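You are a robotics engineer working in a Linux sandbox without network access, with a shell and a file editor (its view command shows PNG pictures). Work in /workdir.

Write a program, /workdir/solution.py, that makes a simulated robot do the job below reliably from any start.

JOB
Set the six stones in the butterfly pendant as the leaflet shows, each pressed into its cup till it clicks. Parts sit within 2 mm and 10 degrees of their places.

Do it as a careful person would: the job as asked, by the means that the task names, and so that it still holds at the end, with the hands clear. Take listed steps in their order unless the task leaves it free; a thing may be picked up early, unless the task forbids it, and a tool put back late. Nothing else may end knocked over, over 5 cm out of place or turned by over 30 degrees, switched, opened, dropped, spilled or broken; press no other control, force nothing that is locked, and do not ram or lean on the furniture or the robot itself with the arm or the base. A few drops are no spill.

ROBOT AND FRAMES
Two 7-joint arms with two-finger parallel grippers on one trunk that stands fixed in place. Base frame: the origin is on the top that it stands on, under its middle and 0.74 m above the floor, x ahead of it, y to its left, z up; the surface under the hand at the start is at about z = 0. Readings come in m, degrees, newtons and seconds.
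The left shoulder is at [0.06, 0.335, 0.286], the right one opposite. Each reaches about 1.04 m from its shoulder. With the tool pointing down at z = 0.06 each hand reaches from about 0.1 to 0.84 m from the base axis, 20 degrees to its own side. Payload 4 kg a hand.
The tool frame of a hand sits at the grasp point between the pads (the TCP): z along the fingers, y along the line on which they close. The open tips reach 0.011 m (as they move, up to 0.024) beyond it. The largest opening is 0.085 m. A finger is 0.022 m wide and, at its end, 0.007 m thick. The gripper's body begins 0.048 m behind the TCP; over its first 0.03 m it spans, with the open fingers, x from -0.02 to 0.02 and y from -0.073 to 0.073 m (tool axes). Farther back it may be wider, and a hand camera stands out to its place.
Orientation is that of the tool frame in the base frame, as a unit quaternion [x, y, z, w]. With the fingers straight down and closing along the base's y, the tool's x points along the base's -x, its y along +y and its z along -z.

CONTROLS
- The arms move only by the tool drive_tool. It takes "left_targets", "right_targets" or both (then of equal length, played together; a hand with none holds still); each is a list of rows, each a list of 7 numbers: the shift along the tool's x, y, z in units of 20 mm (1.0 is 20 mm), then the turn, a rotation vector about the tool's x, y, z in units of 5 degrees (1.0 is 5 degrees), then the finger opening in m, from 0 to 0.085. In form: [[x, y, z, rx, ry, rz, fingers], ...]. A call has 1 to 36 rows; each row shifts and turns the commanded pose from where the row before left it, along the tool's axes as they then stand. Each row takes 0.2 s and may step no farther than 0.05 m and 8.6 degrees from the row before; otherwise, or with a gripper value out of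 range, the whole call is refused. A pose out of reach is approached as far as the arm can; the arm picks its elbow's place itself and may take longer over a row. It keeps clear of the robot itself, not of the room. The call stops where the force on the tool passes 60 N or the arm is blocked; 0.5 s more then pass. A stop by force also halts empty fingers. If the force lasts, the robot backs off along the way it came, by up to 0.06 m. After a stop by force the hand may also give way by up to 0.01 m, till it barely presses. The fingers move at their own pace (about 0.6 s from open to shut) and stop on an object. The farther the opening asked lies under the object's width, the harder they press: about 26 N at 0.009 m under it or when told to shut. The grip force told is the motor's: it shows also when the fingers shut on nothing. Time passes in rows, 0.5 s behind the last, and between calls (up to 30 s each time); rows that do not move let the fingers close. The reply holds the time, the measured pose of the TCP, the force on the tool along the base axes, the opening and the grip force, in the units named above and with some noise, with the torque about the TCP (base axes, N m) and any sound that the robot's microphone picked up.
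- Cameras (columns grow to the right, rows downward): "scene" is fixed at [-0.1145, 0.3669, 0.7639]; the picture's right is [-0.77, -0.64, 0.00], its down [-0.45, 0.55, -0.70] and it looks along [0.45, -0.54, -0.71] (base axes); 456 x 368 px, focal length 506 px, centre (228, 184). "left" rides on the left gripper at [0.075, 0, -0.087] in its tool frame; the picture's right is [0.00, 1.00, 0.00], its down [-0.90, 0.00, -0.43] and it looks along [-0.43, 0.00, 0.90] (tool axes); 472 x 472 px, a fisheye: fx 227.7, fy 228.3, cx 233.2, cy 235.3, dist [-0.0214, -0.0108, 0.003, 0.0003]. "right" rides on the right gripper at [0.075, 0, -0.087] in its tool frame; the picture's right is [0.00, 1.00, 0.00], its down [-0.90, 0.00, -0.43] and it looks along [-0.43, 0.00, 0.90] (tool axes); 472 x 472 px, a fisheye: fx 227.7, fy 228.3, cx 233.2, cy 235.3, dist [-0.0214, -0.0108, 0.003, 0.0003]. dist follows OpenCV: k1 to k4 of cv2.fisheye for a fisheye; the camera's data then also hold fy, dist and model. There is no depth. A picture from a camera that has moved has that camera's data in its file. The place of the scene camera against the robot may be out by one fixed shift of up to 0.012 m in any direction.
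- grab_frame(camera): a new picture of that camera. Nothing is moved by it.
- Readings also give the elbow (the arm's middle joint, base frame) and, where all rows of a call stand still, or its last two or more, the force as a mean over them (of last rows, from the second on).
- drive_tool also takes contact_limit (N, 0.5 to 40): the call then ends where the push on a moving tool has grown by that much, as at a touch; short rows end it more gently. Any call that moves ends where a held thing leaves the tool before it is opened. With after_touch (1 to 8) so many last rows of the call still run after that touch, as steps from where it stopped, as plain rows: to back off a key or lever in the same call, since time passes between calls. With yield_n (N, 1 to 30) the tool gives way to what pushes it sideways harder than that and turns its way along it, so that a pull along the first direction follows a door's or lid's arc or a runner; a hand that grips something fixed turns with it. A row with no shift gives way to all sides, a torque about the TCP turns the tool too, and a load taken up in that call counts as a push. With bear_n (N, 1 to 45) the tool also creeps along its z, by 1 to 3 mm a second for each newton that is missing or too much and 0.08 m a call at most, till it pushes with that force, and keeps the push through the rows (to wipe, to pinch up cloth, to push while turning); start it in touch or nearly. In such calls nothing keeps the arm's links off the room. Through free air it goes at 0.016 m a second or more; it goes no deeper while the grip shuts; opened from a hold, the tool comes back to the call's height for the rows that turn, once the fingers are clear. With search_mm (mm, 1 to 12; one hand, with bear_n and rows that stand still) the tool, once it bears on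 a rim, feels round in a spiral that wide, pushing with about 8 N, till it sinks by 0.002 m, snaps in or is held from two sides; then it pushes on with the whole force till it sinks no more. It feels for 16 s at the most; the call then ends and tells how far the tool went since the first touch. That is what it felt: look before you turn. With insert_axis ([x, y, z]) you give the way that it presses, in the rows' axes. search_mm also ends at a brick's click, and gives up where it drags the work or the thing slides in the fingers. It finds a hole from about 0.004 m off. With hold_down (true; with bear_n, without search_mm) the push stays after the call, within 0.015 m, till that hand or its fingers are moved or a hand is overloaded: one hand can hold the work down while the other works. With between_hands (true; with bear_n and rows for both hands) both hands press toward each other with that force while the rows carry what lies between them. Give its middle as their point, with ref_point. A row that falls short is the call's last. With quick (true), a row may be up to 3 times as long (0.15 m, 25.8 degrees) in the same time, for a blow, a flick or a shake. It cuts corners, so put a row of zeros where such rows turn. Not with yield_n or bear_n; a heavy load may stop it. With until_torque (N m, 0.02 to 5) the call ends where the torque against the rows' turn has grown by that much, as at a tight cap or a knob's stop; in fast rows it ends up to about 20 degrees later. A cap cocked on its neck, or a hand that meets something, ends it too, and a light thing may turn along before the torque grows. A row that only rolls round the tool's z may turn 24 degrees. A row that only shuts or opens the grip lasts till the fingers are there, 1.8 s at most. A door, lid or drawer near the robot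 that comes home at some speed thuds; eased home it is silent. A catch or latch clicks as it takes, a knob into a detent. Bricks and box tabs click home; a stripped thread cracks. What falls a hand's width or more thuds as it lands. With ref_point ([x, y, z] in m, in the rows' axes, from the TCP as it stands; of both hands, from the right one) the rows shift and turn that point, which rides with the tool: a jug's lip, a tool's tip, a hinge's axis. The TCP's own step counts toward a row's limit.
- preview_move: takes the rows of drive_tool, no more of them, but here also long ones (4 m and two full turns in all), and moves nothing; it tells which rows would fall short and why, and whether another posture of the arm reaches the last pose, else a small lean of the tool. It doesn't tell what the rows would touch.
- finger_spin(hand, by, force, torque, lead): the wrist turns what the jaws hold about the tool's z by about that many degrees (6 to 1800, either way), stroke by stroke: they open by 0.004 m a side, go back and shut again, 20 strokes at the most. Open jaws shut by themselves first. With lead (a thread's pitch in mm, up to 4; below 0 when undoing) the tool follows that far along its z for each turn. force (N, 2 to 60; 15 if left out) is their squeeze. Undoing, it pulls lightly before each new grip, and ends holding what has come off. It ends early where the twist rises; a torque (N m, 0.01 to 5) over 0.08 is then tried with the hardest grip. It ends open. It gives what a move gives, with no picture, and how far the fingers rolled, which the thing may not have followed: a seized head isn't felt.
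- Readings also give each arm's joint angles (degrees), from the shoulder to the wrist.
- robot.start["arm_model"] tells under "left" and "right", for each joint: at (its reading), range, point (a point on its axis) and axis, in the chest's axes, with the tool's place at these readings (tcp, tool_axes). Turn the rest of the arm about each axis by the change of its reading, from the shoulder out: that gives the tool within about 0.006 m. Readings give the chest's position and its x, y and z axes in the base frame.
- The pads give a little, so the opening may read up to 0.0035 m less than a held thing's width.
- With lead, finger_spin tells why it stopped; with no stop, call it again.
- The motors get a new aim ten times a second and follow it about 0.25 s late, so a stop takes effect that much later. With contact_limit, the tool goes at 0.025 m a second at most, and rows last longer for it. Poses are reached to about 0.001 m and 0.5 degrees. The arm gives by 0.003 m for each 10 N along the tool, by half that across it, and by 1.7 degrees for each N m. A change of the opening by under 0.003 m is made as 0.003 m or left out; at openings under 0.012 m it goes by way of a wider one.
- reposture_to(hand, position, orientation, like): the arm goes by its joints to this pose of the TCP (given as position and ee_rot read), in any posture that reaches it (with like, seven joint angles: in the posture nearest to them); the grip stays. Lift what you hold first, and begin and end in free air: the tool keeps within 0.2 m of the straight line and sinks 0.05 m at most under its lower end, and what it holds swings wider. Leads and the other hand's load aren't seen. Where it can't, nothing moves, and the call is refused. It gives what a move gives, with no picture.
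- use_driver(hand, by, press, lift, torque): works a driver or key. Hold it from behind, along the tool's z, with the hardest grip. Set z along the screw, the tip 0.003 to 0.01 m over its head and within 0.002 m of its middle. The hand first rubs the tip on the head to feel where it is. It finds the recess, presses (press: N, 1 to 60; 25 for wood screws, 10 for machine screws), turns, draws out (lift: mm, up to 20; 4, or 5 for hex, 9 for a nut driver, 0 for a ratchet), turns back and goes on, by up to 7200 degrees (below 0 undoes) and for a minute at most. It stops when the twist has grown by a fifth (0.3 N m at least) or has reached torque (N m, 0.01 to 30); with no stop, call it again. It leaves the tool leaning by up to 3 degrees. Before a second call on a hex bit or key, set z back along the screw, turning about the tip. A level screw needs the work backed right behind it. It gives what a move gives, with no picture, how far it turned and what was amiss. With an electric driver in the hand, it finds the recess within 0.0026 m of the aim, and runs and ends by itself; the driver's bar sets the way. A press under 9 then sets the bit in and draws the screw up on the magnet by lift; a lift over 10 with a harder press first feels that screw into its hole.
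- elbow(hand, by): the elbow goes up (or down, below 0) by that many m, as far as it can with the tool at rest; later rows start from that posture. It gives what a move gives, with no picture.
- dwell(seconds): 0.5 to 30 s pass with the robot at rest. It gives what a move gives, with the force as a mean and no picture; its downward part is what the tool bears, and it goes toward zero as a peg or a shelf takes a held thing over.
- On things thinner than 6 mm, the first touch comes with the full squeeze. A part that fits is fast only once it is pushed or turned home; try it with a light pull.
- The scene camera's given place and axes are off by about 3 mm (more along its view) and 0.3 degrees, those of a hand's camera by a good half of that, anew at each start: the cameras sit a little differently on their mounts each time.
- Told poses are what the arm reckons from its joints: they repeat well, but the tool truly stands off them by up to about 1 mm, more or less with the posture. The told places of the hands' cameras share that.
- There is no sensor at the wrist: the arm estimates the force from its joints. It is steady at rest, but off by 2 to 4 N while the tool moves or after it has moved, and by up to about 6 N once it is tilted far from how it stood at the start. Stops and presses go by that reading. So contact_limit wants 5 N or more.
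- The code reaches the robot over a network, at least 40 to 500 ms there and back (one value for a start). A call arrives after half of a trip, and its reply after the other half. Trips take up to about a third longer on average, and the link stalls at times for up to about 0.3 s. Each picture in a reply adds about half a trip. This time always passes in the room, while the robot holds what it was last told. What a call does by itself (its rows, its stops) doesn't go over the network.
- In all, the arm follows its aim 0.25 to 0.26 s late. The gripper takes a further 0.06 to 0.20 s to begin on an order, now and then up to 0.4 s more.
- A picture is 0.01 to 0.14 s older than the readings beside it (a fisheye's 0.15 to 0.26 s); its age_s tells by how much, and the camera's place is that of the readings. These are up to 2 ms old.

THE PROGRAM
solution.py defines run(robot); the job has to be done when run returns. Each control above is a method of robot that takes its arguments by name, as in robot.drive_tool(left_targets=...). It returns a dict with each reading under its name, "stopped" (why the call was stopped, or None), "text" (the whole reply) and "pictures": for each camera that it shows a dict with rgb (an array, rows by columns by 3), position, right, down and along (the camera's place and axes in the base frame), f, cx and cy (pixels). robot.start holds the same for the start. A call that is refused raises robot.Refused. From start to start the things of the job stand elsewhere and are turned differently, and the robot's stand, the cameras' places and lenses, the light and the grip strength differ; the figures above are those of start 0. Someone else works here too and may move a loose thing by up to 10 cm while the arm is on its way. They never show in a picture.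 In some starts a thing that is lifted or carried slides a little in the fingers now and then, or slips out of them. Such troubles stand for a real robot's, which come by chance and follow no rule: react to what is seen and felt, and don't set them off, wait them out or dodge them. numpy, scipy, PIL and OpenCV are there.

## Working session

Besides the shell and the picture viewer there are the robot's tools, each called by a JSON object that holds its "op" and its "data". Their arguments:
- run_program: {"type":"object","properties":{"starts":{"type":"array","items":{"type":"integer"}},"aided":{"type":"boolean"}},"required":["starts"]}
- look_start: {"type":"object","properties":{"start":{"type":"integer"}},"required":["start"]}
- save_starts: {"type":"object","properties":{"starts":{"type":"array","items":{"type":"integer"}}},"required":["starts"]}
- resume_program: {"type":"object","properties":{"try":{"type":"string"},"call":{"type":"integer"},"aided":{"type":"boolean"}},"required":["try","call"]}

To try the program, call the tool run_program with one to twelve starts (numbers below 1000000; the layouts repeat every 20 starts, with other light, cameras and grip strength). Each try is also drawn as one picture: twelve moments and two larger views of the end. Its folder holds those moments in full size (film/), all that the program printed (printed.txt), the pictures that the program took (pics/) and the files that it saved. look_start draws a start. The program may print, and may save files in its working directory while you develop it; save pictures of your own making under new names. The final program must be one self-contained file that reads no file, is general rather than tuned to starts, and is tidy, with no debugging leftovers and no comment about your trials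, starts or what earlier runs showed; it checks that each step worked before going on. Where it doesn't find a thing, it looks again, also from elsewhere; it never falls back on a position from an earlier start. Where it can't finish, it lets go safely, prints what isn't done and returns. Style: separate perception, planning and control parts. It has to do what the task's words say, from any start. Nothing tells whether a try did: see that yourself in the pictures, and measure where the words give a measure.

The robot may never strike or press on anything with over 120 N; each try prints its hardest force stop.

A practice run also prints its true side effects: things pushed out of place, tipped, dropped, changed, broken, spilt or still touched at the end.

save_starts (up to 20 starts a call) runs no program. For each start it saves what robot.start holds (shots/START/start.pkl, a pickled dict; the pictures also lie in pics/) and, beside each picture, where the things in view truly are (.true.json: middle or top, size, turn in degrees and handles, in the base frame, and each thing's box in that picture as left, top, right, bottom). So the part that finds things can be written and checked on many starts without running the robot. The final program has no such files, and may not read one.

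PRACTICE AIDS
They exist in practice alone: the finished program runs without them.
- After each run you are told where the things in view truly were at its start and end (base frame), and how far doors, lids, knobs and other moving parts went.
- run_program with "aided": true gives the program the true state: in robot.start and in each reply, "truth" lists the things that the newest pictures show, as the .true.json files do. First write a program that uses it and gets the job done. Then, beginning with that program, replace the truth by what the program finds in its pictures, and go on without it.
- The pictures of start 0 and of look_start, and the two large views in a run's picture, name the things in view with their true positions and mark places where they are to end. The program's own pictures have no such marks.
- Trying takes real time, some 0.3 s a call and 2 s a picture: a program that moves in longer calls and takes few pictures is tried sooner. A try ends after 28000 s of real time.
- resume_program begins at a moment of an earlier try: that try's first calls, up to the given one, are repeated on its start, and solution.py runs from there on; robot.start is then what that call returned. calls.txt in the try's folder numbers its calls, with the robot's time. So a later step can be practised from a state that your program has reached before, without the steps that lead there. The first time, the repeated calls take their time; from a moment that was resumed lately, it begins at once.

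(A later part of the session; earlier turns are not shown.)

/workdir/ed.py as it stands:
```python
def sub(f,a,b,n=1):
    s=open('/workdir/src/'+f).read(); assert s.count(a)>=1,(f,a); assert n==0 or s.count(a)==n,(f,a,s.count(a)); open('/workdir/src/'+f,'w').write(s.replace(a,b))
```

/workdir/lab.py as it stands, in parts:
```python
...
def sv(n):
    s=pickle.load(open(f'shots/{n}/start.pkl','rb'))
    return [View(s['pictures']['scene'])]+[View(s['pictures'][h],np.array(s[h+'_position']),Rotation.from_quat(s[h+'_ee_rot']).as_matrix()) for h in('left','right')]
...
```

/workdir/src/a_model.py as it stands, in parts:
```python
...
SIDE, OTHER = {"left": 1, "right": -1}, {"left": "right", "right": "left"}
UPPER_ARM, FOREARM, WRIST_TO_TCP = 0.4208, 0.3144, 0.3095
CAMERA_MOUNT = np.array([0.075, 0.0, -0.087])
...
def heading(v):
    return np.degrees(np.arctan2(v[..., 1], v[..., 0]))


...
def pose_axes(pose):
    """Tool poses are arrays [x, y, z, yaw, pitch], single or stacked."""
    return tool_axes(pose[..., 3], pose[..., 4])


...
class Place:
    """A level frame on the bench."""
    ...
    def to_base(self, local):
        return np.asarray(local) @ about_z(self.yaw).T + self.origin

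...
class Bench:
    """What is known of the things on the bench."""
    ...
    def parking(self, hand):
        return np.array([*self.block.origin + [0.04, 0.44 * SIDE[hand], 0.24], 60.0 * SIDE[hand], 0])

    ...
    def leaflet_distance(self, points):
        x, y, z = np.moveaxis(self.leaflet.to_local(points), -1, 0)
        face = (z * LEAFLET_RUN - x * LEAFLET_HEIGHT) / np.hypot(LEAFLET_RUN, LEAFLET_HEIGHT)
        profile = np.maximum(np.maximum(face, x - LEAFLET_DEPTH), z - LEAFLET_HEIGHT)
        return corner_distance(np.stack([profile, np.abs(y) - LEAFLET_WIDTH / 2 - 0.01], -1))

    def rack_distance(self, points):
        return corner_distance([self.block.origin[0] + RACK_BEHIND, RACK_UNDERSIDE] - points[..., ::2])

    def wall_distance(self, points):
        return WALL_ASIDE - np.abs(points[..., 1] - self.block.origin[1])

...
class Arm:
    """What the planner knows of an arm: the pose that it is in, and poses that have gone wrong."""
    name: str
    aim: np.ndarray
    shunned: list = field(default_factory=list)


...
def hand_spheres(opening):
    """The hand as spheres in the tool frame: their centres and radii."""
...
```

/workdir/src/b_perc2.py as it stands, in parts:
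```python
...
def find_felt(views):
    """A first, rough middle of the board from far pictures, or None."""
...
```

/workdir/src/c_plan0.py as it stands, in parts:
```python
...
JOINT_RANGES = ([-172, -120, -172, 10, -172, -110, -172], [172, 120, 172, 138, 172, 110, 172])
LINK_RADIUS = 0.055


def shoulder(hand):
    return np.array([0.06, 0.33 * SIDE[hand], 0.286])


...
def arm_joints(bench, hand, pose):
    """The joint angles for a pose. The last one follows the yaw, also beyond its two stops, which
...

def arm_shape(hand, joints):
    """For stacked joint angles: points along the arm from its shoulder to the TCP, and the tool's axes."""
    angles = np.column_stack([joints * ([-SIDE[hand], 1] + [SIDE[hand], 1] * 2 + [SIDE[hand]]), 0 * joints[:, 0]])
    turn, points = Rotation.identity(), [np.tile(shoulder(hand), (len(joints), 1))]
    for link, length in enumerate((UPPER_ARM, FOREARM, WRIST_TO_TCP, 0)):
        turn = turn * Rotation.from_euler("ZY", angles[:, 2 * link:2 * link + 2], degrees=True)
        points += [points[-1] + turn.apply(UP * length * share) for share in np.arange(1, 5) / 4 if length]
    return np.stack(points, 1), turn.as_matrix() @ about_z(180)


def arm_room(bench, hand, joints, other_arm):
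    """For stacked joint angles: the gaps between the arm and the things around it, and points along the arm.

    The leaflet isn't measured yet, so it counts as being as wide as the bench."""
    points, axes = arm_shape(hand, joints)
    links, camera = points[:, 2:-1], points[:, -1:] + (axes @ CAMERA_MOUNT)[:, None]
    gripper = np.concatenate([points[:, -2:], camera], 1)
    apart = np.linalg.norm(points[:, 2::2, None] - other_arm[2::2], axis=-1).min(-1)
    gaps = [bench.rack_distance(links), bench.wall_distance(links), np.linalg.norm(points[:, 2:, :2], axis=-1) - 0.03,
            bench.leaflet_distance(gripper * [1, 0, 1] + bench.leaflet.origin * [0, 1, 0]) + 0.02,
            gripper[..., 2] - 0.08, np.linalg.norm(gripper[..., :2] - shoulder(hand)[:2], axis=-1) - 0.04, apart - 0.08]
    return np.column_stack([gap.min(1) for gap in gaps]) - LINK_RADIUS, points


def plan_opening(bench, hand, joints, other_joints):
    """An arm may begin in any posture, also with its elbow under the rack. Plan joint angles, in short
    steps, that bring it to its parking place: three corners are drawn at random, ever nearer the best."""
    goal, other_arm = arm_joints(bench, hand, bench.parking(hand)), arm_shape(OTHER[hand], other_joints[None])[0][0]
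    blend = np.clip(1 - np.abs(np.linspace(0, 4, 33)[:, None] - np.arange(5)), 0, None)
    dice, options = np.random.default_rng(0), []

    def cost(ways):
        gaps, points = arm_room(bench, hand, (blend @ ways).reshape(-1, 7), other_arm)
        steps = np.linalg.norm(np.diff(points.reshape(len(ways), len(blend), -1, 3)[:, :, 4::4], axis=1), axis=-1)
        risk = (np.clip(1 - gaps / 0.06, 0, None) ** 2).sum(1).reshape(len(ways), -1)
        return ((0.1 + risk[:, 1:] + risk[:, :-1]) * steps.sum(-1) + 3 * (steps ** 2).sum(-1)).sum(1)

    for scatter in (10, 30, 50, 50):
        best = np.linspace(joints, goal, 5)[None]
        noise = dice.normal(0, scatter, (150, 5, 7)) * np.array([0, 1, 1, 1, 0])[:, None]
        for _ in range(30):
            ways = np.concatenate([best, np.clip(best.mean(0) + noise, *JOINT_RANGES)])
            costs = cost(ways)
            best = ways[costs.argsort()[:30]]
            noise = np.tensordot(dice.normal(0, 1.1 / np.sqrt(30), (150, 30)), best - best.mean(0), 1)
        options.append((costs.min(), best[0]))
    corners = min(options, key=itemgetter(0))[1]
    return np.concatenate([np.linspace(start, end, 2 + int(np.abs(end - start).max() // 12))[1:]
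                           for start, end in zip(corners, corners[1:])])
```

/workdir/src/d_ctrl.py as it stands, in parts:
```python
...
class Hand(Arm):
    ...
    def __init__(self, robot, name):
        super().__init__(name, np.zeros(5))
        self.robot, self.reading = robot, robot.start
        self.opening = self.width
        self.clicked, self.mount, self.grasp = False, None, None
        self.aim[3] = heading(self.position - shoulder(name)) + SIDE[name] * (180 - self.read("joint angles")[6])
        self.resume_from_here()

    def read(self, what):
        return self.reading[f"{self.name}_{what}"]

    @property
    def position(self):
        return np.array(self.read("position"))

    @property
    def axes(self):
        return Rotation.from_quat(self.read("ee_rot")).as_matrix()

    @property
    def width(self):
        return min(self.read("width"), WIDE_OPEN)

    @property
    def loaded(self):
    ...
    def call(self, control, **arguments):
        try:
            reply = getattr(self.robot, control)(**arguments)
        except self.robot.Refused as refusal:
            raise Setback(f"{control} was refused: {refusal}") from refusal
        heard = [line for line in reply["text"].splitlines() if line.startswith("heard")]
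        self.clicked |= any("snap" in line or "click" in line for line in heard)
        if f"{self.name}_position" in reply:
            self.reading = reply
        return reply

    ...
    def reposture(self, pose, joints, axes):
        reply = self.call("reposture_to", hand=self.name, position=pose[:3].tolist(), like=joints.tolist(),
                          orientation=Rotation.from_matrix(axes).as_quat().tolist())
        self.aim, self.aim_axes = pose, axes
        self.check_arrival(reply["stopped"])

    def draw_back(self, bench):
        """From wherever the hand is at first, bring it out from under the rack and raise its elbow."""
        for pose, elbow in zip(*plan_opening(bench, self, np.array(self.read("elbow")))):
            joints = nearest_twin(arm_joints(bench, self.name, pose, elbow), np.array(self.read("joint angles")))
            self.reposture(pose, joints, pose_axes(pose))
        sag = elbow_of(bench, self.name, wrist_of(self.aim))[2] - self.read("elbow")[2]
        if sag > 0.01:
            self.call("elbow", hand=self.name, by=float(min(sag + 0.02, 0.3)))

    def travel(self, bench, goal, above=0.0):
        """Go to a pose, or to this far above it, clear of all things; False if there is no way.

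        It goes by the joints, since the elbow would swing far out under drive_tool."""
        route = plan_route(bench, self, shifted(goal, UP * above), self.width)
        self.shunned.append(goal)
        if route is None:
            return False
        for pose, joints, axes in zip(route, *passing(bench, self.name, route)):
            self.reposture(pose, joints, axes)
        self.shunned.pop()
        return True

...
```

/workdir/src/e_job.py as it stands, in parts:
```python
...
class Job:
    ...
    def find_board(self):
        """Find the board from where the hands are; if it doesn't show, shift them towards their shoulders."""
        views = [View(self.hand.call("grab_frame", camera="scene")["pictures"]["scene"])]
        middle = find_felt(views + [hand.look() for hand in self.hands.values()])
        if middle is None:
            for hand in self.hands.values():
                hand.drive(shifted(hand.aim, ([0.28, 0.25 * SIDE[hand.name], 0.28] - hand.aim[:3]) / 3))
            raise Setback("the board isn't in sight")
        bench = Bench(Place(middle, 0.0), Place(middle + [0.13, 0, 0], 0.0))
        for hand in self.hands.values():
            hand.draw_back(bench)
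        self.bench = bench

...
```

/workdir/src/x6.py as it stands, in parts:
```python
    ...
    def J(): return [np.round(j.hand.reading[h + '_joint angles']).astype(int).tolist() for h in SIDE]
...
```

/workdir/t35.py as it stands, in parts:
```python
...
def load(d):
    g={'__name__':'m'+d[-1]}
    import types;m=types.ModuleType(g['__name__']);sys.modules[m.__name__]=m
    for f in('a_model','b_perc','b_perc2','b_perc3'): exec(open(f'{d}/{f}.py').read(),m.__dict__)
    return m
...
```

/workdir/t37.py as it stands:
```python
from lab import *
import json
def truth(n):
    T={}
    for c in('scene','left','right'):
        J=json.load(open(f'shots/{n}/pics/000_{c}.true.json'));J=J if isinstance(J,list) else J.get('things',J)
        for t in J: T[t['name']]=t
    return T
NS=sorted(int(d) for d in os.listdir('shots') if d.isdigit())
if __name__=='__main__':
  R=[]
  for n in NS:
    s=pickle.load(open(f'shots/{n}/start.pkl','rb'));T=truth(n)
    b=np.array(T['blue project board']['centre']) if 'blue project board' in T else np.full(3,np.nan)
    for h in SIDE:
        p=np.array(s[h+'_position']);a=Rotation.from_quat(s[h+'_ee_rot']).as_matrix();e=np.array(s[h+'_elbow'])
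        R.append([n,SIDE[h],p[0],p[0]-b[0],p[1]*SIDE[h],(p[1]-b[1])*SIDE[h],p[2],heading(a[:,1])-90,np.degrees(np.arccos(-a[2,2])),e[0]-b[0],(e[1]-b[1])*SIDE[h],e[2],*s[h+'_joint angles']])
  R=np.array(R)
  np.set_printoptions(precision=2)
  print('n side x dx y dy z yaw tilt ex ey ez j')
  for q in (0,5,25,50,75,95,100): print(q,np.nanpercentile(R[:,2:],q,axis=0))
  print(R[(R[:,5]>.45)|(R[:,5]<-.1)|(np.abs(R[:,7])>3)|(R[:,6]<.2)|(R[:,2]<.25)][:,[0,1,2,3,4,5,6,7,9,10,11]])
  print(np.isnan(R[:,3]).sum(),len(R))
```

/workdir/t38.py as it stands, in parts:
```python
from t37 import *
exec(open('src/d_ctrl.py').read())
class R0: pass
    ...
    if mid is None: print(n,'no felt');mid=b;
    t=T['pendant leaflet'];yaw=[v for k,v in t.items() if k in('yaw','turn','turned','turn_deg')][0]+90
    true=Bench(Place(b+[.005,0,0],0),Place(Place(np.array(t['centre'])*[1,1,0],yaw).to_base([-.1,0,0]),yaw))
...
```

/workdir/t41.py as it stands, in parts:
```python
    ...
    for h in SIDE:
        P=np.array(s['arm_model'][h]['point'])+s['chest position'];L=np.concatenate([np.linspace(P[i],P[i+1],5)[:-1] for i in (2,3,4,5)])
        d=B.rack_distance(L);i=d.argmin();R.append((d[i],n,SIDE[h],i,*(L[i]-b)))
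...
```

```bash
cd /workdir && cat > e1.py <<'EOF'
from ed import sub
s=open('src/c_plan0.py').read()
a=s.index('def arm_shape('); b=s.index('def arm_room(')
s=s[:a]+'''def arm_shape(arm, joints):
    """For stacked joint angles: points along the arm from its shoulder to the TCP, and the tool's axes."""
    model = arm.model
    links = np.diff([*model["point"], model["tcp"]], axis=0)
    turn, points = Rotation.identity(), [CHEST + model["point"][0]]
    for axis, change, link in zip(model["axis"], (joints - model["at"]).T, links):
        turn = turn * Rotation.from_rotvec(np.outer(change, axis), degrees=True)
        points += [points[-1] + turn.apply(link * share) for share in (0.5, 1)]
    return np.stack(points[2:], 1), turn.as_matrix() @ np.transpose(model["tool_axes"])


'''+s[b:]
open('src/c_plan0.py','w').write(s)
sub('c_plan0.py','def arm_room(bench, hand, joints, other_arm):','def arm_room(bench, arm, joints, other_arm):')
sub('c_plan0.py','points, axes = arm_shape(hand, joints)','points, axes = arm_shape(arm, joints)')
sub('c_plan0.py','''    gaps = [bench.rack_distance(links), bench.wall_distance(links), np.linalg.norm(points[:, 2:, :2], axis=-1) - 0.03,
            bench.leaflet_distance(gripper * [1, 0, 1] + bench.leaflet.origin * [0, 1, 0]) + 0.02,
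            gripper[..., 2] - 0.08, np.linalg.norm(gripper[..., :2] - shoulder(hand)[:2], axis=-1) - 0.04, apart - 0.08]
''','''    gaps = [bench.rack_distance(links), bench.wall_distance(links), np.linalg.norm(points[:, 2:, :2], axis=-1) - 0.03,
            bench.leaflet_distance(gripper * [1, 0, 1] + bench.leaflet.origin * [0, 1, 0]) + 0.02,
            gripper[..., 2] - 0.08, np.linalg.norm((gripper - points[:, :1])[..., :2], axis=-1) - 0.04, apart - 0.08]
''')
sub('c_plan0.py','def plan_opening(bench, hand, joints, other_joints):','def plan_opening(bench, arm, joints, other_arm):')
sub('c_plan0.py','''    goal, other_arm = arm_joints(bench, hand, bench.parking(hand)), arm_shape(OTHER[hand], other_joints[None])[0][0]
''','''    goal, options = arm_joints(bench, arm.name, bench.parking(arm.name)), []
''')
sub('c_plan0.py','''    dice, options = np.random.default_rng(0), []
''','')
sub('c_plan0.py','arm_room(bench, hand, (blend','arm_room(bench, arm, (blend')
sub('c_plan0.py','noise = dice.normal','noise = DICE.normal')
sub('c_plan0.py','tensordot(dice.normal','tensordot(DICE.normal')
sub('c_plan0.py','LINK_RADIUS = 0.055\n','LINK_RADIUS = 0.055\nDICE = np.random.default_rng(0)\n')
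sub('c_plan0.py','return np.array([0.06, 0.33 * SIDE[hand], 0.286])','return CHEST + [0.06, 0.33 * SIDE[hand], 0]')
sub('a_model.py','UPPER_ARM, FOREARM, WRIST_TO_TCP =','CHEST = np.array([0.0, 0.0, 0.286])\nUPPER_ARM, FOREARM, WRIST_TO_TCP =')
sub('a_model.py','''    """What the planner knows of an arm: the pose that it is in, and poses that have gone wrong."""
    name: str
''','''    """What the planner knows of an arm: its joints' axes, the pose that it is in, and poses that have gone wrong."""
    name: str
    model: dict
''')
sub('d_ctrl.py','super().__init__(name, np.zeros(5))','super().__init__(name, robot.start["arm_model"][name], np.zeros(5))')
sub('d_ctrl.py','''        self.aim[3] = heading(self.position - shoulder(name)) + SIDE[name] * (180 - self.read("joint angles")[6])
''','')
sub('d_ctrl.py','''    @property
    def width(self):''','''    @property
    def joints(self):
        return np.array(self.read("joint angles"))

    @property
    def width(self):''')
s=open('src/d_ctrl.py').read()
a=s.index('    def draw_back('); b=s.index('    def travel(')
s=s[:a]+'''    def draw_back(self, bench, other):
        """From whatever posture the arm is in at first, bring it to its parking place."""
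        way = plan_opening(bench, self, self.joints, arm_shape(other, other.joints[None])[0][0])
        for joints, points, axes in zip(way, *arm_shape(self, way)):
            self.reposture(np.append(points[-1], bench.parking(self.name)[3:]), joints, axes)

'''+s[b:]
open('src/d_ctrl.py','w').write(s)
sub('e_job.py','hand.draw_back(bench)','hand.draw_back(bench, self.hands[OTHER[hand.name]])')
EOF
python3 e1.py && python3 build.py dev x6 && cat lab.py && cat > t40.py <<'EOF'
from t37 import *
from multiprocessing import Pool
def one(n):
    s=pickle.load(open(f'shots/{n}/start.pkl','rb'));T=truth(n)
    mid=find_felt(sv(n));b=np.array(T['blue project board']['centre'])*[1,1,0]
    t=T['pendant leaflet'];yaw=[v for k,v in t.items() if k in('yaw','turn','turned','turn_deg')][0]+90
    true=Bench(Place(b+[.005,0,0],0),Place(Place(np.array(t['centre'])*[1,1,0],yaw).to_base([-.1,0,0]),yaw))
    bench=Bench(Place(mid,0.0),Place(mid+[.13,0,0],0.0));J={h:np.array(s[h+'_joint angles']) for h in SIDE};out=[]
    AR={h:Arm(h,s['arm_model'][h],np.zeros(5)) for h in SIDE}
    for h in SIDE:
        arm=AR[h];oth=arm_shape(AR[OTHER[h]],J[OTHER[h]][None])[0][0]
        P,A=arm_shape(arm,J[h][None]);fk=np.linalg.norm(P[0,-1]-s[h+'_position']),np.abs(A[0]-Rotation.from_quat(s[h+'_ee_rot']).as_matrix()).max(),np.linalg.norm(P[0,4]-s[h+'_elbow'])
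        t0=time.process_time();W=plan_opening(bench,arm,J[h],oth);t0=time.process_time()-t0
        W0=np.vstack([J[h],W]);D=np.concatenate([np.linspace(a,c,4) for a,c in zip(W0,W0[1:])])
        g,P=arm_room(true,arm,D,oth);A=arm_shape(arm,D)[1]
        c,rad=hand_spheres(.085);Q=P[:,-1:]+c@np.swapaxes(A,-1,-2);g[:,3]=(true.leaflet_distance(Q)-rad).min(1)
        fk=(fk[0],np.abs(A[-1]-pose_axes(bench.parking(h))).max(),np.linalg.norm(P[-1,-1]-bench.parking(h)[:3]))
        out.append((n,SIDE[h],*fk,t0,len(W),np.degrees(np.arccos(np.clip(-A[:,2,2],-1,1))).max(),np.linalg.norm(np.diff(P[:,-1],axis=0),axis=1).sum(),*g[0],*g.min(0)));J[h]=W[-1]
    return out
if __name__=='__main__':
    ns=[int(a) for a in sys.argv[1:]] or NS
    with Pool(2) as p: R=np.array([x for o in p.map(one,ns) for x in o])
    np.save('t40.npy',R)
    np.set_printoptions(precision=3)
    print('fk',R[:,2:5].max(0),'cpu/steps/tilt/len',np.median(R[:,5:9],0),R[:,5:9].max(0))
    print('rack wall trunk leaflet ground post other',R[:,16:].min(0))
    for r in R:
        if (r[16:]<np.minimum(.03,r[9:16]-.003)).any(): print(r[:2].astype(int),r[6:9].round(1),(r[9:16]*1e3).astype(int),(r[16:]*1e3).astype(int))
EOF
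OMP_NUM_THREADS=1 timeout 550 python3 t40.py 315 355 4087 352 323 305 330 321 1020 375
```

```text
import glob,pickle,sys,os,time
from mont import mont
for _f in('a_model','b_perc','b_perc2','b_perc3','c_plan0','c_plan1'):
    if os.path.exists(f'/workdir/src/{_f}.py'): exec(compile(open(f'/workdir/src/{_f}.py').read(),_f,'exec'))
np.set_printoptions(precision=4,suppress=True,linewidth=200)
def lv(f):
    d=pickle.load(open(f,'rb'));h,p=list(d['pictures'].items())[0];L=d['last']
    v=View(p,np.array(L[h+'_position']),Rotation.from_quat(L[h+'_ee_rot']).as_matrix(),min(L[h+'_width'],.085));v.truth=d.get('truth');v.name=f;v.hand=h;return v
def sv(n):
    s=pickle.load(open(f'shots/{n}/start.pkl','rb'))
    return [View(s['pictures']['scene'])]+[View(s['pictures'][h],np.array(s[h+'_position']),Rotation.from_quat(s[h+'_ee_rot']).as_matrix()) for h in('left','right')]
def show(v):
    o=np.zeros((*v.seen.shape,3))
    for k,c in dict(wood=(40,70,90),felt=(110,40,0),pale=(255,255,255),teal=(150,220,0),pink=(150,100,255),purple=(255,0,170)).items(): o+=np.clip(v.looks[k],0,1)[...,None]*c
    r=v.lens['rgb'][...,::-1].copy();cv2.drawContours(r,cv2.findContours(v.seen,cv2.RETR_LIST,cv2.CHAIN_APPROX_NONE)[0],-1,(0,255,0),1)
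    return r,np.clip(o,0,255).astype(np.uint8)
def lb(f):
    d=pickle.load(open(f,'rb'));b=d['bench']
    return Bench(Place(*b['block']),Place(*b['leaflet']),Place(*b['play']),[Stone(*s) for s in b['loose']],b['filled'],b['idle'])
def lvm(f):
    v=lv(f);m=pickle.load(open(f,'rb'))['mount']
    return v if m is None else v.remount(m)
def aim_of(v,j7=None):
    d=pickle.load(open(v.name,'rb'))['last'];a=v.tool
    y=heading(v.tcp-shoulder(v.hand))+SIDE[v.hand]*(180-d[v.hand+'_joint angles'][6])
    return np.array([*v.tcp,y+wrapped(heading(a[:,1])-90-y),np.degrees(np.arctan2(a[2,0],-a[2,2]))])
fk [0.001 0.    0.001] cpu/steps/tilt/len [ 6.88  16.5   29.722  0.442] [ 7.018 49.    98.486  1.062]
rack wall trunk leaflet ground post other [-0.033  0.001  0.063 -0.001  0.054  0.058  0.032]
[4087    1] [17.  34.1  0.7] [ 18  96 331   0 105 373 242] [ -3  61 201   0  93 136 167]
```

{"op": "run_program", "data": {"starts": [315,355,4087,352,323,305,330,321,1020,375], "aided": true}}

```text
start 315: the program ran to its end; ended at 209 s after 116 calls; force stops 0; side effects: none; picture: runs/030_start315/film.png
truly, at the start (base frame, m): purple oval stone middle [0.316, -0.103, 0.017], turned 147.0 degrees; cream pearl stone middle [0.155, -0.078, 0.017], turned -90.0 degrees; teal wing stone middle [0.289, -0.267, 0.017], turned -159.0 degrees; teal wing stone middle [0.254, 0.108, 0.017], turned 46.0 degrees; pink wing stone middle [0.121, 0.046, 0.01], turned -135.0 degrees; pink wing stone middle [0.153, -0.27, 0.017], turned -175.0 degrees; pendant leaflet middle [0.476, -0.041, 0.133], turned -83.0 degrees; brass wire reel middle [0.595, -0.445, 0.015], turned 90.0 degrees; silver wire reel middle [0.58, -0.53, 0.015], turned 90.0 degrees;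 butterfly pendant middle [0.236, -0.065, 0.03], turned -90.0 degrees; steel bench block middle [0.48, -0.61, 0.01], turned 98.0 degrees; blue project board middle [0.23, -0.065, 0.016], turned -90.0 degrees; copper wire reel middle [0.59, -0.615, 0.015], turned 90.0 degrees
truly, at the end (base frame, m): purple oval stone middle [0.316, -0.103, 0.017], turned 147.0 degrees; cream pearl stone middle [0.155, -0.078, 0.017], turned -90.0 degrees; teal wing stone middle [0.289, -0.267, 0.017], turned -159.0 degrees; teal wing stone middle [0.254, 0.108, 0.017], turned 46.0 degrees; pink wing stone middle [0.121, 0.046, 0.01], turned -135.0 degrees; pink wing stone middle [0.153, -0.27, 0.017], turned -175.0 degrees; butterfly pendant middle [0.236, -0.065, 0.03], turned -90.0 degrees; blue project board middle [0.23, -0.065, 0.016], turned -90.0 degrees; pendant leaflet middle [0.476, -0.041, 0.133], turned -83.0 degrees; steel bench block middle [0.48, -0.61, 0.01], turned 98.0 degrees; silver wire reel middle [0.58, -0.53, 0.015], turned 90.0 degrees; brass wire reel middle [0.595, -0.445, 0.015], turned 90.0 degrees; copper wire reel middle [0.59, -0.615, 0.015], turned 90.0 degrees
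R [[-13, -9, 0, 128, 0, 61, 133], [63, 27, 3, 121, -3, 32, -148]]
L [[70, 37, 2, 100, -1, 43, -143], [-23, 0, 17, 120, 0, 60, 160]]
gap 0.138@107

start 355: the program ran to its end; ended at 185 s after 110 calls; force stops 0; side effects: none; picture: runs/030_start355/film.png
truly, at the start (base frame, m): purple oval stone middle [0.316, -0.103, 0.017], turned 147.0 degrees; cream pearl stone middle [0.155, -0.078, 0.017], turned -90.0 degrees; teal wing stone middle [0.289, -0.267, 0.017], turned -159.0 degrees; teal wing stone middle [0.254, 0.108, 0.017], turned 46.0 degrees; pink wing stone middle [0.121, 0.046, 0.01], turned -135.0 degrees; pink wing stone middle [0.153, -0.27, 0.017], turned -175.0 degrees; pendant leaflet middle [0.476, -0.041, 0.133], turned -83.0 degrees; butterfly pendant middle [0.236, -0.065, 0.03], turned -90.0 degrees; blue project board middle [0.23, -0.065, 0.016], turned -90.0 degrees; brass wire reel middle [0.595, -0.445, 0.015], turned 90.0 degrees; silver wire reel middle [0.58, -0.53, 0.015], turned 90.0 degrees; steel bench block middle [0.48, -0.61, 0.01], turned 98.0 degrees; copper wire reel middle [0.59, -0.615, 0.015], turned 90.0 degrees; orange thread cone middle [0.59, 0.313, 0.038], turned 90.0 degrees
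truly, at the end (base frame, m): purple oval stone middle [0.316, -0.103, 0.017], turned 147.0 degrees; cream pearl stone middle [0.155, -0.078, 0.017], turned -90.0 degrees; teal wing stone middle [0.289, -0.267, 0.017], turned -159.0 degrees; teal wing stone middle [0.254, 0.108, 0.017], turned 46.0 degrees; pink wing stone middle [0.121, 0.046, 0.01], turned -135.0 degrees; pink wing stone middle [0.153, -0.27, 0.017], turned -175.0 degrees; butterfly pendant middle [0.236, -0.065, 0.03], turned -90.0 degrees; blue project board middle [0.23, -0.065, 0.016], turned -90.0 degrees; pendant leaflet middle [0.476, -0.041, 0.133], turned -83.0 degrees; steel bench block middle [0.48, -0.61, 0.01], turned 98.0 degrees; silver wire reel middle [0.58, -0.53, 0.015], turned 90.0 degrees; brass wire reel middle [0.595, -0.445, 0.015], turned 90.0 degrees; copper wire reel middle [0.59, -0.615, 0.015], turned 90.0 degrees
R [[-10, -8, 2, 127, 0, 61, 131], [63, 26, 3, 121, -3, 32, -148]]
L [[66, 30, -2, 115, 2, 36, -9], [-23, 0, 16, 120, 0, 60, 160]]
gap 0.138@161

start 4087: the program ran to its end; ended at 184 s after 102 calls; force stops 0; side effects: none; picture: runs/030_start4087/film.png
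truly, at the start (base frame, m): purple oval stone middle [0.357, -0.029, 0.017], turned -53.0 degrees; cream pearl stone middle [0.171, -0.112, 0.006], turned -145.0 degrees; teal wing stone middle [0.363, -0.152, 0.017], turned -156.0 degrees; teal wing stone middle [0.368, 0.045, 0.017], turned 10.0 degrees; pink wing stone middle [0.192, 0.117, 0.006], turned 176.0 degrees; pink wing stone middle [0.229, -0.328, 0.017], turned -86.0 degrees; pendant leaflet middle [0.548, -0.112, 0.133], turned -86.0 degrees; blue thread cone middle [0.657, 0.205, 0.038], turned 90.0 degrees; orange thread cone middle [0.64, 0.263, 0.038], turned 90.0 degrees; butterfly pendant middle [0.286, -0.115, 0.03], turned -90.0 degrees; green thread cone middle [0.655, 0.32, 0.038], turned 90.0 degrees; blue project board middle [0.28, -0.115, 0.016], turned -90.0 degrees; beeswax cake middle [0.535, 0.41, 0.007], turned 90.0 degrees; ribbon reel middle [0.63, 0.405, 0.011], turned 90.0 degrees
truly, at the end (base frame, m): purple oval stone middle [0.357, -0.029, 0.017], turned -53.0 degrees; cream pearl stone middle [0.171, -0.112, 0.006], turned -145.0 degrees; teal wing stone middle [0.363, -0.152, 0.017], turned -156.0 degrees; teal wing stone middle [0.368, 0.045, 0.017], turned 10.0 degrees; pink wing stone middle [0.192, 0.117, 0.006], turned 176.0 degrees; pink wing stone middle [0.229, -0.328, 0.017], turned -86.0 degrees; butterfly pendant middle [0.286, -0.115, 0.03], turned -90.0 degrees; blue project board middle [0.28, -0.115, 0.016], turned -90.0 degrees; pendant leaflet middle [0.548, -0.112, 0.133], turned -86.0 degrees; steel bench block middle [0.53, -0.66, 0.01], turned 98.0 degrees; silver wire reel middle [0.63, -0.58, 0.015], turned 90.0 degrees; brass wire reel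 middle [0.645, -0.495, 0.015], turned 90.0 degrees; copper wire reel middle [0.64, -0.665, 0.015], turned 90.0 degrees
R [[-1, -1, -3, 121, 0, 60, 119], [39, 20, -2, 136, 1, 24, 18]]
L [[68, 44, 2, 85, -2, 52, -140], [-40, 10, 0, 109, 0, 61, 161]]
gap 0.162@90

start 352: the program ran to its end; ended at 219 s after 111 calls; force stops 0; side effects: none; picture: runs/030_start352/film.png
truly, at the start (base frame, m): purple oval stone middle [0.284, -0.169, 0.017], turned -170.0 degrees; cream pearl stone middle [0.206, 0.012, 0.017], turned 120.0 degrees; teal wing stone middle [0.386, -0.064, 0.013], turned -103.0 degrees; teal wing stone middle [0.309, 0.01, 0.017], turned -60.0 degrees; pink wing stone middle [0.211, -0.063, 0.017], turned -32.0 degrees; pink wing stone middle [0.242, -0.253, 0.017], turned -43.0 degrees; pendant leaflet middle [0.535, -0.085, 0.133], turned -87.0 degrees; blue thread cone middle [0.657, 0.255, 0.038], turned 90.0 degrees; orange thread cone middle [0.64, 0.313, 0.038], turned 90.0 degrees; butterfly pendant middle [0.286, -0.065, 0.03], turned -90.0 degrees; green thread cone middle [0.655, 0.37, 0.038], turned 90.0 degrees; blue project board middle [0.28, -0.065, 0.016], turned -90.0 degrees
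truly, at the end (base frame, m): purple oval stone middle [0.284, -0.169, 0.017], turned -170.0 degrees; cream pearl stone middle [0.206, 0.012, 0.017], turned 120.0 degrees; teal wing stone middle [0.386, -0.064, 0.013], turned -103.0 degrees; teal wing stone middle [0.309, 0.01, 0.017], turned -60.0 degrees; pink wing stone middle [0.211, -0.063, 0.017], turned -32.0 degrees; pink wing stone middle [0.242, -0.253, 0.017], turned -43.0 degrees; butterfly pendant middle [0.286, -0.065, 0.03], turned -90.0 degrees; blue project board middle [0.28, -0.065, 0.016], turned -90.0 degrees; pendant leaflet middle [0.535, -0.085, 0.133], turned -87.0 degrees; steel bench block middle [0.53, -0.61, 0.01], turned 98.0 degrees; silver wire reel middle [0.63, -0.53, 0.015], turned 90.0 degrees; brass wire reel middle [0.645, -0.445, 0.015], turned 90.0 degrees; copper wire reel middle [0.64, -0.615, 0.015], turned 90.0 degrees
R [[8, -2, 19, 122, 1, 60, 130], [55, 29, 1, 116, -1, 34, -142]]
L [[64, 38, 0, 96, 0, 45, -139], [-33, 6, 1, 114, 0, 60, 154]]
gap 0.161@206

start 323: the program ran to its end; ended at 158 s after 91 calls; force stops 0; side effects: none; picture: runs/030_start323/film.png
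truly, at the start (base frame, m): purple oval stone middle [0.329, -0.182, 0.017], turned -75.0 degrees; cream pearl stone middle [0.202, -0.076, 0.017], turned -104.0 degrees; teal wing stone middle [0.353, -0.104, 0.017], turned 137.0 degrees; teal wing stone middle [0.344, 0.077, 0.017], turned 58.0 degrees; pink wing stone middle [0.211, 0.134, 0.017], turned 139.0 degrees; pink wing stone middle [0.247, -0.222, 0.017], turned -135.0 degrees; pendant leaflet middle [0.531, -0.104, 0.133], turned -82.0 degrees; butterfly pendant middle [0.286, -0.015, 0.03], turned -90.0 degrees; blue project board middle [0.28, -0.015, 0.016], turned -90.0 degrees; blue thread cone middle [0.657, 0.305, 0.038], turned 90.0 degrees; brass wire reel middle [0.645, -0.395, 0.015], turned 90.0 degrees; silver wire reel middle [0.63, -0.48, 0.015], turned 90.0 degrees; steel bench block middle [0.53, -0.56, 0.01], turned 98.0 degrees; green thread cone middle [0.655, 0.42, 0.038], turned 90.0 degrees; copper wire reel middle [0.64, -0.565, 0.015], turned 90.0 degrees; beeswax cake middle [0.535, 0.51, 0.007], turned 90.0 degrees
truly, at the end (base frame, m): purple oval stone middle [0.329, -0.182, 0.017], turned -75.0 degrees; cream pearl stone middle [0.202, -0.076, 0.017], turned -104.0 degrees; teal wing stone middle [0.353, -0.104, 0.017], turned 137.0 degrees; teal wing stone middle [0.344, 0.077, 0.017], turned 58.0 degrees; pink wing stone middle [0.211, 0.134, 0.017], turned 139.0 degrees; pink wing stone middle [0.247, -0.222, 0.017], turned -135.0 degrees; butterfly pendant middle [0.286, -0.015, 0.03], turned -90.0 degrees; blue project board middle [0.28, -0.015, 0.016], turned -90.0 degrees; pendant leaflet middle [0.531, -0.104, 0.133], turned -82.0 degrees; steel bench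 block middle [0.53, -0.56, 0.01], turned 98.0 degrees; silver wire reel middle [0.63, -0.48, 0.015], turned 90.0 degrees; brass wire reel middle [0.645, -0.395, 0.015], turned 90.0 degrees; copper wire reel middle [0.64, -0.565, 0.015], turned 90.0 degrees
R [[-29, 1, -8, 119, 0, 60, 140], [53, 26, -1, 124, 1, 31, 6]]
L [[61, 35, 2, 104, -2, 41, -148], [-22, 3, 4, 117, 0, 60, 145]]
gap 0.161@69

start 305: the program ran to its end; ended at 179 s after 92 calls; force stops 0; side effects: none; picture: runs/030_start305/film.png
truly, at the start (base frame, m): purple oval stone middle [0.349, 0.008, 0.017], turned 2.0 degrees; cream pearl stone middle [0.347, -0.288, 0.006], turned 75.0 degrees; teal wing stone middle [0.386, 0.109, 0.013], turned 115.0 degrees; teal wing stone middle [0.354, 0.192, 0.017], turned -80.0 degrees; pink wing stone middle [0.235, 0.06, 0.017], turned -117.0 degrees; pink wing stone middle [0.245, -0.26, 0.006], turned 76.0 degrees; pendant leaflet middle [0.537, -0.095, 0.133], turned -97.0 degrees; blue thread cone middle [0.657, 0.305, 0.038], turned 90.0 degrees; orange thread cone middle [0.64, 0.363, 0.038], turned 90.0 degrees; green thread cone middle [0.655, 0.42, 0.038], turned 90.0 degrees; butterfly pendant middle [0.286, -0.015, 0.03], turned -90.0 degrees; blue project board middle [0.28, -0.015, 0.016], turned -90.0 degrees; beeswax cake middle [0.535, 0.51, 0.007], turned 90.0 degrees; ribbon reel middle [0.63, 0.505, 0.011], turned 90.0 degrees; brass wire reel middle [0.645, -0.395, 0.015], turned 90.0 degrees
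truly, at the end (base frame, m): purple oval stone middle [0.349, 0.008, 0.017], turned 2.0 degrees; cream pearl stone middle [0.347, -0.288, 0.006], turned 75.0 degrees; teal wing stone middle [0.386, 0.109, 0.013], turned 115.0 degrees; teal wing stone middle [0.354, 0.192, 0.017], turned -80.0 degrees; pink wing stone middle [0.235, 0.06, 0.017], turned -117.0 degrees; pink wing stone middle [0.245, -0.26, 0.006], turned 76.0 degrees; butterfly pendant middle [0.286, -0.015, 0.03], turned -90.0 degrees; blue project board middle [0.28, -0.015, 0.016], turned -90.0 degrees; pendant leaflet middle [0.537, -0.095, 0.133], turned -97.0 degrees; steel bench block middle [0.53, -0.56, 0.01], turned 98.0 degrees; silver wire reel middle [0.63, -0.48, 0.015], turned 90.0 degrees; brass wire reel middle [0.645, -0.395, 0.015], turned 90.0 degrees
R [[-33, 1, -13, 119, 1, 60, 140], [54, 25, 0, 124, 1, 31, 5]]
L [[55, 28, -1, 119, 1, 33, 3], [-23, 3, 3, 117, 0, 60, 146]]
gap 0.163@78

start 330: the program ran to its end; ended at 177 s after 107 calls; force stops 0; side effects: none; picture: runs/030_start330/film.png
truly, at the start (base frame, m): purple oval stone middle [0.272, 0.168, 0.017], turned -79.0 degrees; cream pearl stone middle [0.164, 0.108, 0.017], turned 62.0 degrees; teal wing stone middle [0.319, 0.098, 0.017], turned -67.0 degrees; teal wing stone middle [0.228, 0.215, 0.017], turned -177.0 degrees; pink wing stone middle [0.134, 0.214, 0.017], turned -109.0 degrees; pink wing stone middle [0.058, -0.143, 0.006], turned -166.0 degrees; pendant leaflet middle [0.476, 0.113, 0.133], turned -92.0 degrees; butterfly pendant middle [0.236, 0.085, 0.03], turned -90.0 degrees; blue project board middle [0.23, 0.085, 0.016], turned -90.0 degrees; brass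 wire reel middle [0.595, -0.295, 0.015], turned 90.0 degrees; beeswax cake middle [0.485, 0.61, 0.007], turned 90.0 degrees
truly, at the end (base frame, m): purple oval stone middle [0.272, 0.168, 0.017], turned -79.0 degrees; cream pearl stone middle [0.164, 0.108, 0.017], turned 62.0 degrees; teal wing stone middle [0.319, 0.098, 0.017], turned -67.0 degrees; teal wing stone middle [0.228, 0.215, 0.017], turned -177.0 degrees; pink wing stone middle [0.134, 0.214, 0.017], turned -109.0 degrees; pink wing stone middle [0.058, -0.143, 0.006], turned -166.0 degrees; butterfly pendant middle [0.236, 0.085, 0.03], turned -90.0 degrees; blue project board middle [0.23, 0.085, 0.016], turned -90.0 degrees; pendant leaflet middle [0.476, 0.113, 0.133], turned -92.0 degrees; steel bench block middle [0.48, -0.46, 0.01], turned 98.0 degrees; silver wire reel middle [0.58, -0.38, 0.015], turned 90.0 degrees; brass wire reel middle [0.595, -0.295, 0.015], turned 90.0 degrees; copper wire reel middle [0.59, -0.465, 0.015], turned 90.0 degrees
R [[-45, 2, -2, 118, 0, 60, 163], [67, 31, -2, 112, 2, 37, -10]]
L [[60, 25, 2, 124, -2, 31, -147], [-7, -8, 0, 127, 0, 61, 127]]
gap 0.137@89

start 321: the program ran to its end; ended at 182 s after 110 calls; force stops 0; side effects: none; picture: runs/030_start321/film.png
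truly, at the start (base frame, m): purple oval stone middle [0.303, -0.072, 0.017], turned -10.0 degrees; cream pearl stone middle [0.147, 0.066, 0.017], turned 3.0 degrees; teal wing stone middle [0.245, -0.037, 0.017], turned -144.0 degrees; teal wing stone middle [0.315, 0.038, 0.017], turned 91.0 degrees; pink wing stone middle [0.197, 0.253, 0.017], turned 111.0 degrees; pink wing stone middle [0.232, -0.247, 0.006], turned -127.0 degrees; pendant leaflet middle [0.473, -0.016, 0.133], turned -81.0 degrees; blue thread cone middle [0.607, 0.355, 0.038], turned 90.0 degrees; butterfly pendant middle [0.236, 0.035, 0.03], turned -90.0 degrees; orange thread cone middle [0.59, 0.413, 0.038], turned 90.0 degrees; blue project board middle [0.23, 0.035, 0.016], turned -90.0 degrees; green thread cone middle [0.605, 0.47, 0.038], turned 90.0 degrees; ribbon reel middle [0.58, 0.555, 0.011], turned 90.0 degrees; brass wire reel middle [0.595, -0.345, 0.015], turned 90.0 degrees; beeswax cake middle [0.485, 0.56, 0.007], turned 90.0 degrees; silver wire reel middle [0.58, -0.43, 0.015], turned 90.0 degrees
truly, at the end (base frame, m): purple oval stone middle [0.303, -0.072, 0.017], turned -10.0 degrees; cream pearl stone middle [0.147, 0.066, 0.017], turned 3.0 degrees; teal wing stone middle [0.245, -0.037, 0.017], turned -144.0 degrees; teal wing stone middle [0.315, 0.038, 0.017], turned 91.0 degrees; pink wing stone middle [0.197, 0.253, 0.017], turned 111.0 degrees; pink wing stone middle [0.232, -0.247, 0.006], turned -127.0 degrees; butterfly pendant middle [0.236, 0.035, 0.03], turned -90.0 degrees; blue project board middle [0.23, 0.035, 0.016], turned -90.0 degrees; pendant leaflet middle [0.473, -0.016, 0.133], turned -81.0 degrees; steel bench block middle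 [0.48, -0.51, 0.01], turned 98.0 degrees; silver wire reel middle [0.58, -0.43, 0.015], turned 90.0 degrees; brass wire reel middle [0.595, -0.345, 0.015], turned 90.0 degrees; copper wire reel middle [0.59, -0.515, 0.015], turned 90.0 degrees
R [[-46, -2, -11, 122, -1, 60, 156], [65, 27, 0, 120, 0, 33, -5]]
L [[58, 22, -2, 132, 2, 27, -2], [-18, -6, 2, 126, 0, 60, 140]]
gap 0.141@93

start 1020: the program ran to its end; ended at 183 s after 97 calls; force stops 0; side effects: none; picture: runs/030_start1020/film.png
truly, at the start (base frame, m): purple oval stone middle [0.35, 0.075, 0.017], turned -61.0 degrees; cream pearl stone middle [0.209, 0.053, 0.017], turned 77.0 degrees; teal wing stone middle [0.345, -0.159, 0.017], turned 178.0 degrees; teal wing stone middle [0.387, -0.01, 0.012], turned 82.0 degrees; pink wing stone middle [0.189, 0.01, 0.017], turned 8.0 degrees; pink wing stone middle [0.262, -0.217, 0.017], turned 93.0 degrees; pendant leaflet middle [0.532, -0.015, 0.133], turned -84.0 degrees; butterfly pendant middle [0.286, -0.015, 0.03], turned -90.0 degrees; blue project board middle [0.28, -0.015, 0.016], turned -90.0 degrees; orange thread cone middle [0.64, 0.363, 0.038], turned 90.0 degrees; brass wire reel middle [0.645, -0.395, 0.015], turned 90.0 degrees; green thread cone middle [0.655, 0.42, 0.038], turned 90.0 degrees
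truly, at the end (base frame, m): purple oval stone middle [0.35, 0.075, 0.017], turned -61.0 degrees; cream pearl stone middle [0.209, 0.053, 0.017], turned 77.0 degrees; teal wing stone middle [0.345, -0.159, 0.017], turned 178.0 degrees; teal wing stone middle [0.387, -0.01, 0.012], turned 82.0 degrees; pink wing stone middle [0.189, 0.01, 0.017], turned 8.0 degrees; pink wing stone middle [0.262, -0.217, 0.017], turned 93.0 degrees; butterfly pendant middle [0.286, -0.015, 0.03], turned -90.0 degrees; blue project board middle [0.28, -0.015, 0.016], turned -90.0 degrees; pendant leaflet middle [0.532, -0.015, 0.133], turned -84.0 degrees; steel bench block middle [0.53, -0.56, 0.01], turned 98.0 degrees; silver wire reel middle [0.63, -0.48, 0.015], turned 90.0 degrees; brass wire reel middle [0.645, -0.395, 0.015], turned 90.0 degrees; copper wire reel middle [0.64, -0.565, 0.015], turned 90.0 degrees
R [[-39, 1, -19, 119, 0, 60, 140], [57, 33, 0, 108, 0, 39, -147]]
L [[56, 28, 0, 119, 0, 33, 3], [-20, 3, 6, 117, 0, 60, 146]]
gap 0.163@160

start 375: the program ran to its end; ended at 224 s after 109 calls; force stops 0; side effects: none; picture: runs/030_start375/film.png
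truly, at the start (base frame, m): purple oval stone middle [0.316, -0.103, 0.017], turned 147.0 degrees; cream pearl stone middle [0.155, -0.078, 0.017], turned -90.0 degrees; teal wing stone middle [0.289, -0.267, 0.017], turned -159.0 degrees; teal wing stone middle [0.254, 0.108, 0.017], turned 46.0 degrees; pink wing stone middle [0.121, 0.046, 0.01], turned -135.0 degrees; pink wing stone middle [0.153, -0.27, 0.017], turned -175.0 degrees; pendant leaflet middle [0.476, -0.041, 0.133], turned -83.0 degrees; butterfly pendant middle [0.236, -0.065, 0.03], turned -90.0 degrees; blue project board middle [0.23, -0.065, 0.016], turned -90.0 degrees; brass wire reel middle [0.595, -0.445, 0.015], turned 90.0 degrees; silver wire reel middle [0.58, -0.53, 0.015], turned 90.0 degrees; steel bench block middle [0.48, -0.61, 0.01], turned 98.0 degrees; copper wire reel middle [0.59, -0.615, 0.015], turned 90.0 degrees; orange thread cone middle [0.59, 0.313, 0.038], turned 90.0 degrees
truly, at the end (base frame, m): purple oval stone middle [0.316, -0.103, 0.017], turned 147.0 degrees; cream pearl stone middle [0.155, -0.078, 0.017], turned -90.0 degrees; teal wing stone middle [0.289, -0.267, 0.017], turned -159.0 degrees; teal wing stone middle [0.254, 0.108, 0.017], turned 46.0 degrees; pink wing stone middle [0.121, 0.046, 0.01], turned -135.0 degrees; pink wing stone middle [0.153, -0.27, 0.017], turned -175.0 degrees; butterfly pendant middle [0.236, -0.065, 0.03], turned -90.0 degrees; blue project board middle [0.23, -0.065, 0.016], turned -90.0 degrees; pendant leaflet middle [0.476, -0.041, 0.133], turned -83.0 degrees; steel bench block middle [0.48, -0.61, 0.01], turned 98.0 degrees; silver wire reel middle [0.58, -0.53, 0.015], turned 90.0 degrees; brass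 wire reel middle [0.595, -0.445, 0.015], turned 90.0 degrees; copper wire reel middle [0.59, -0.615, 0.015], turned 90.0 degrees
R [[-10, -8, 2, 128, 0, 61, 132], [62, 27, 2, 121, -2, 32, -149]]
L [[71, 36, 2, 100, -2, 43, -143], [-24, 0, 16, 120, 0, 60, 159]]
gap 0.136@211
```

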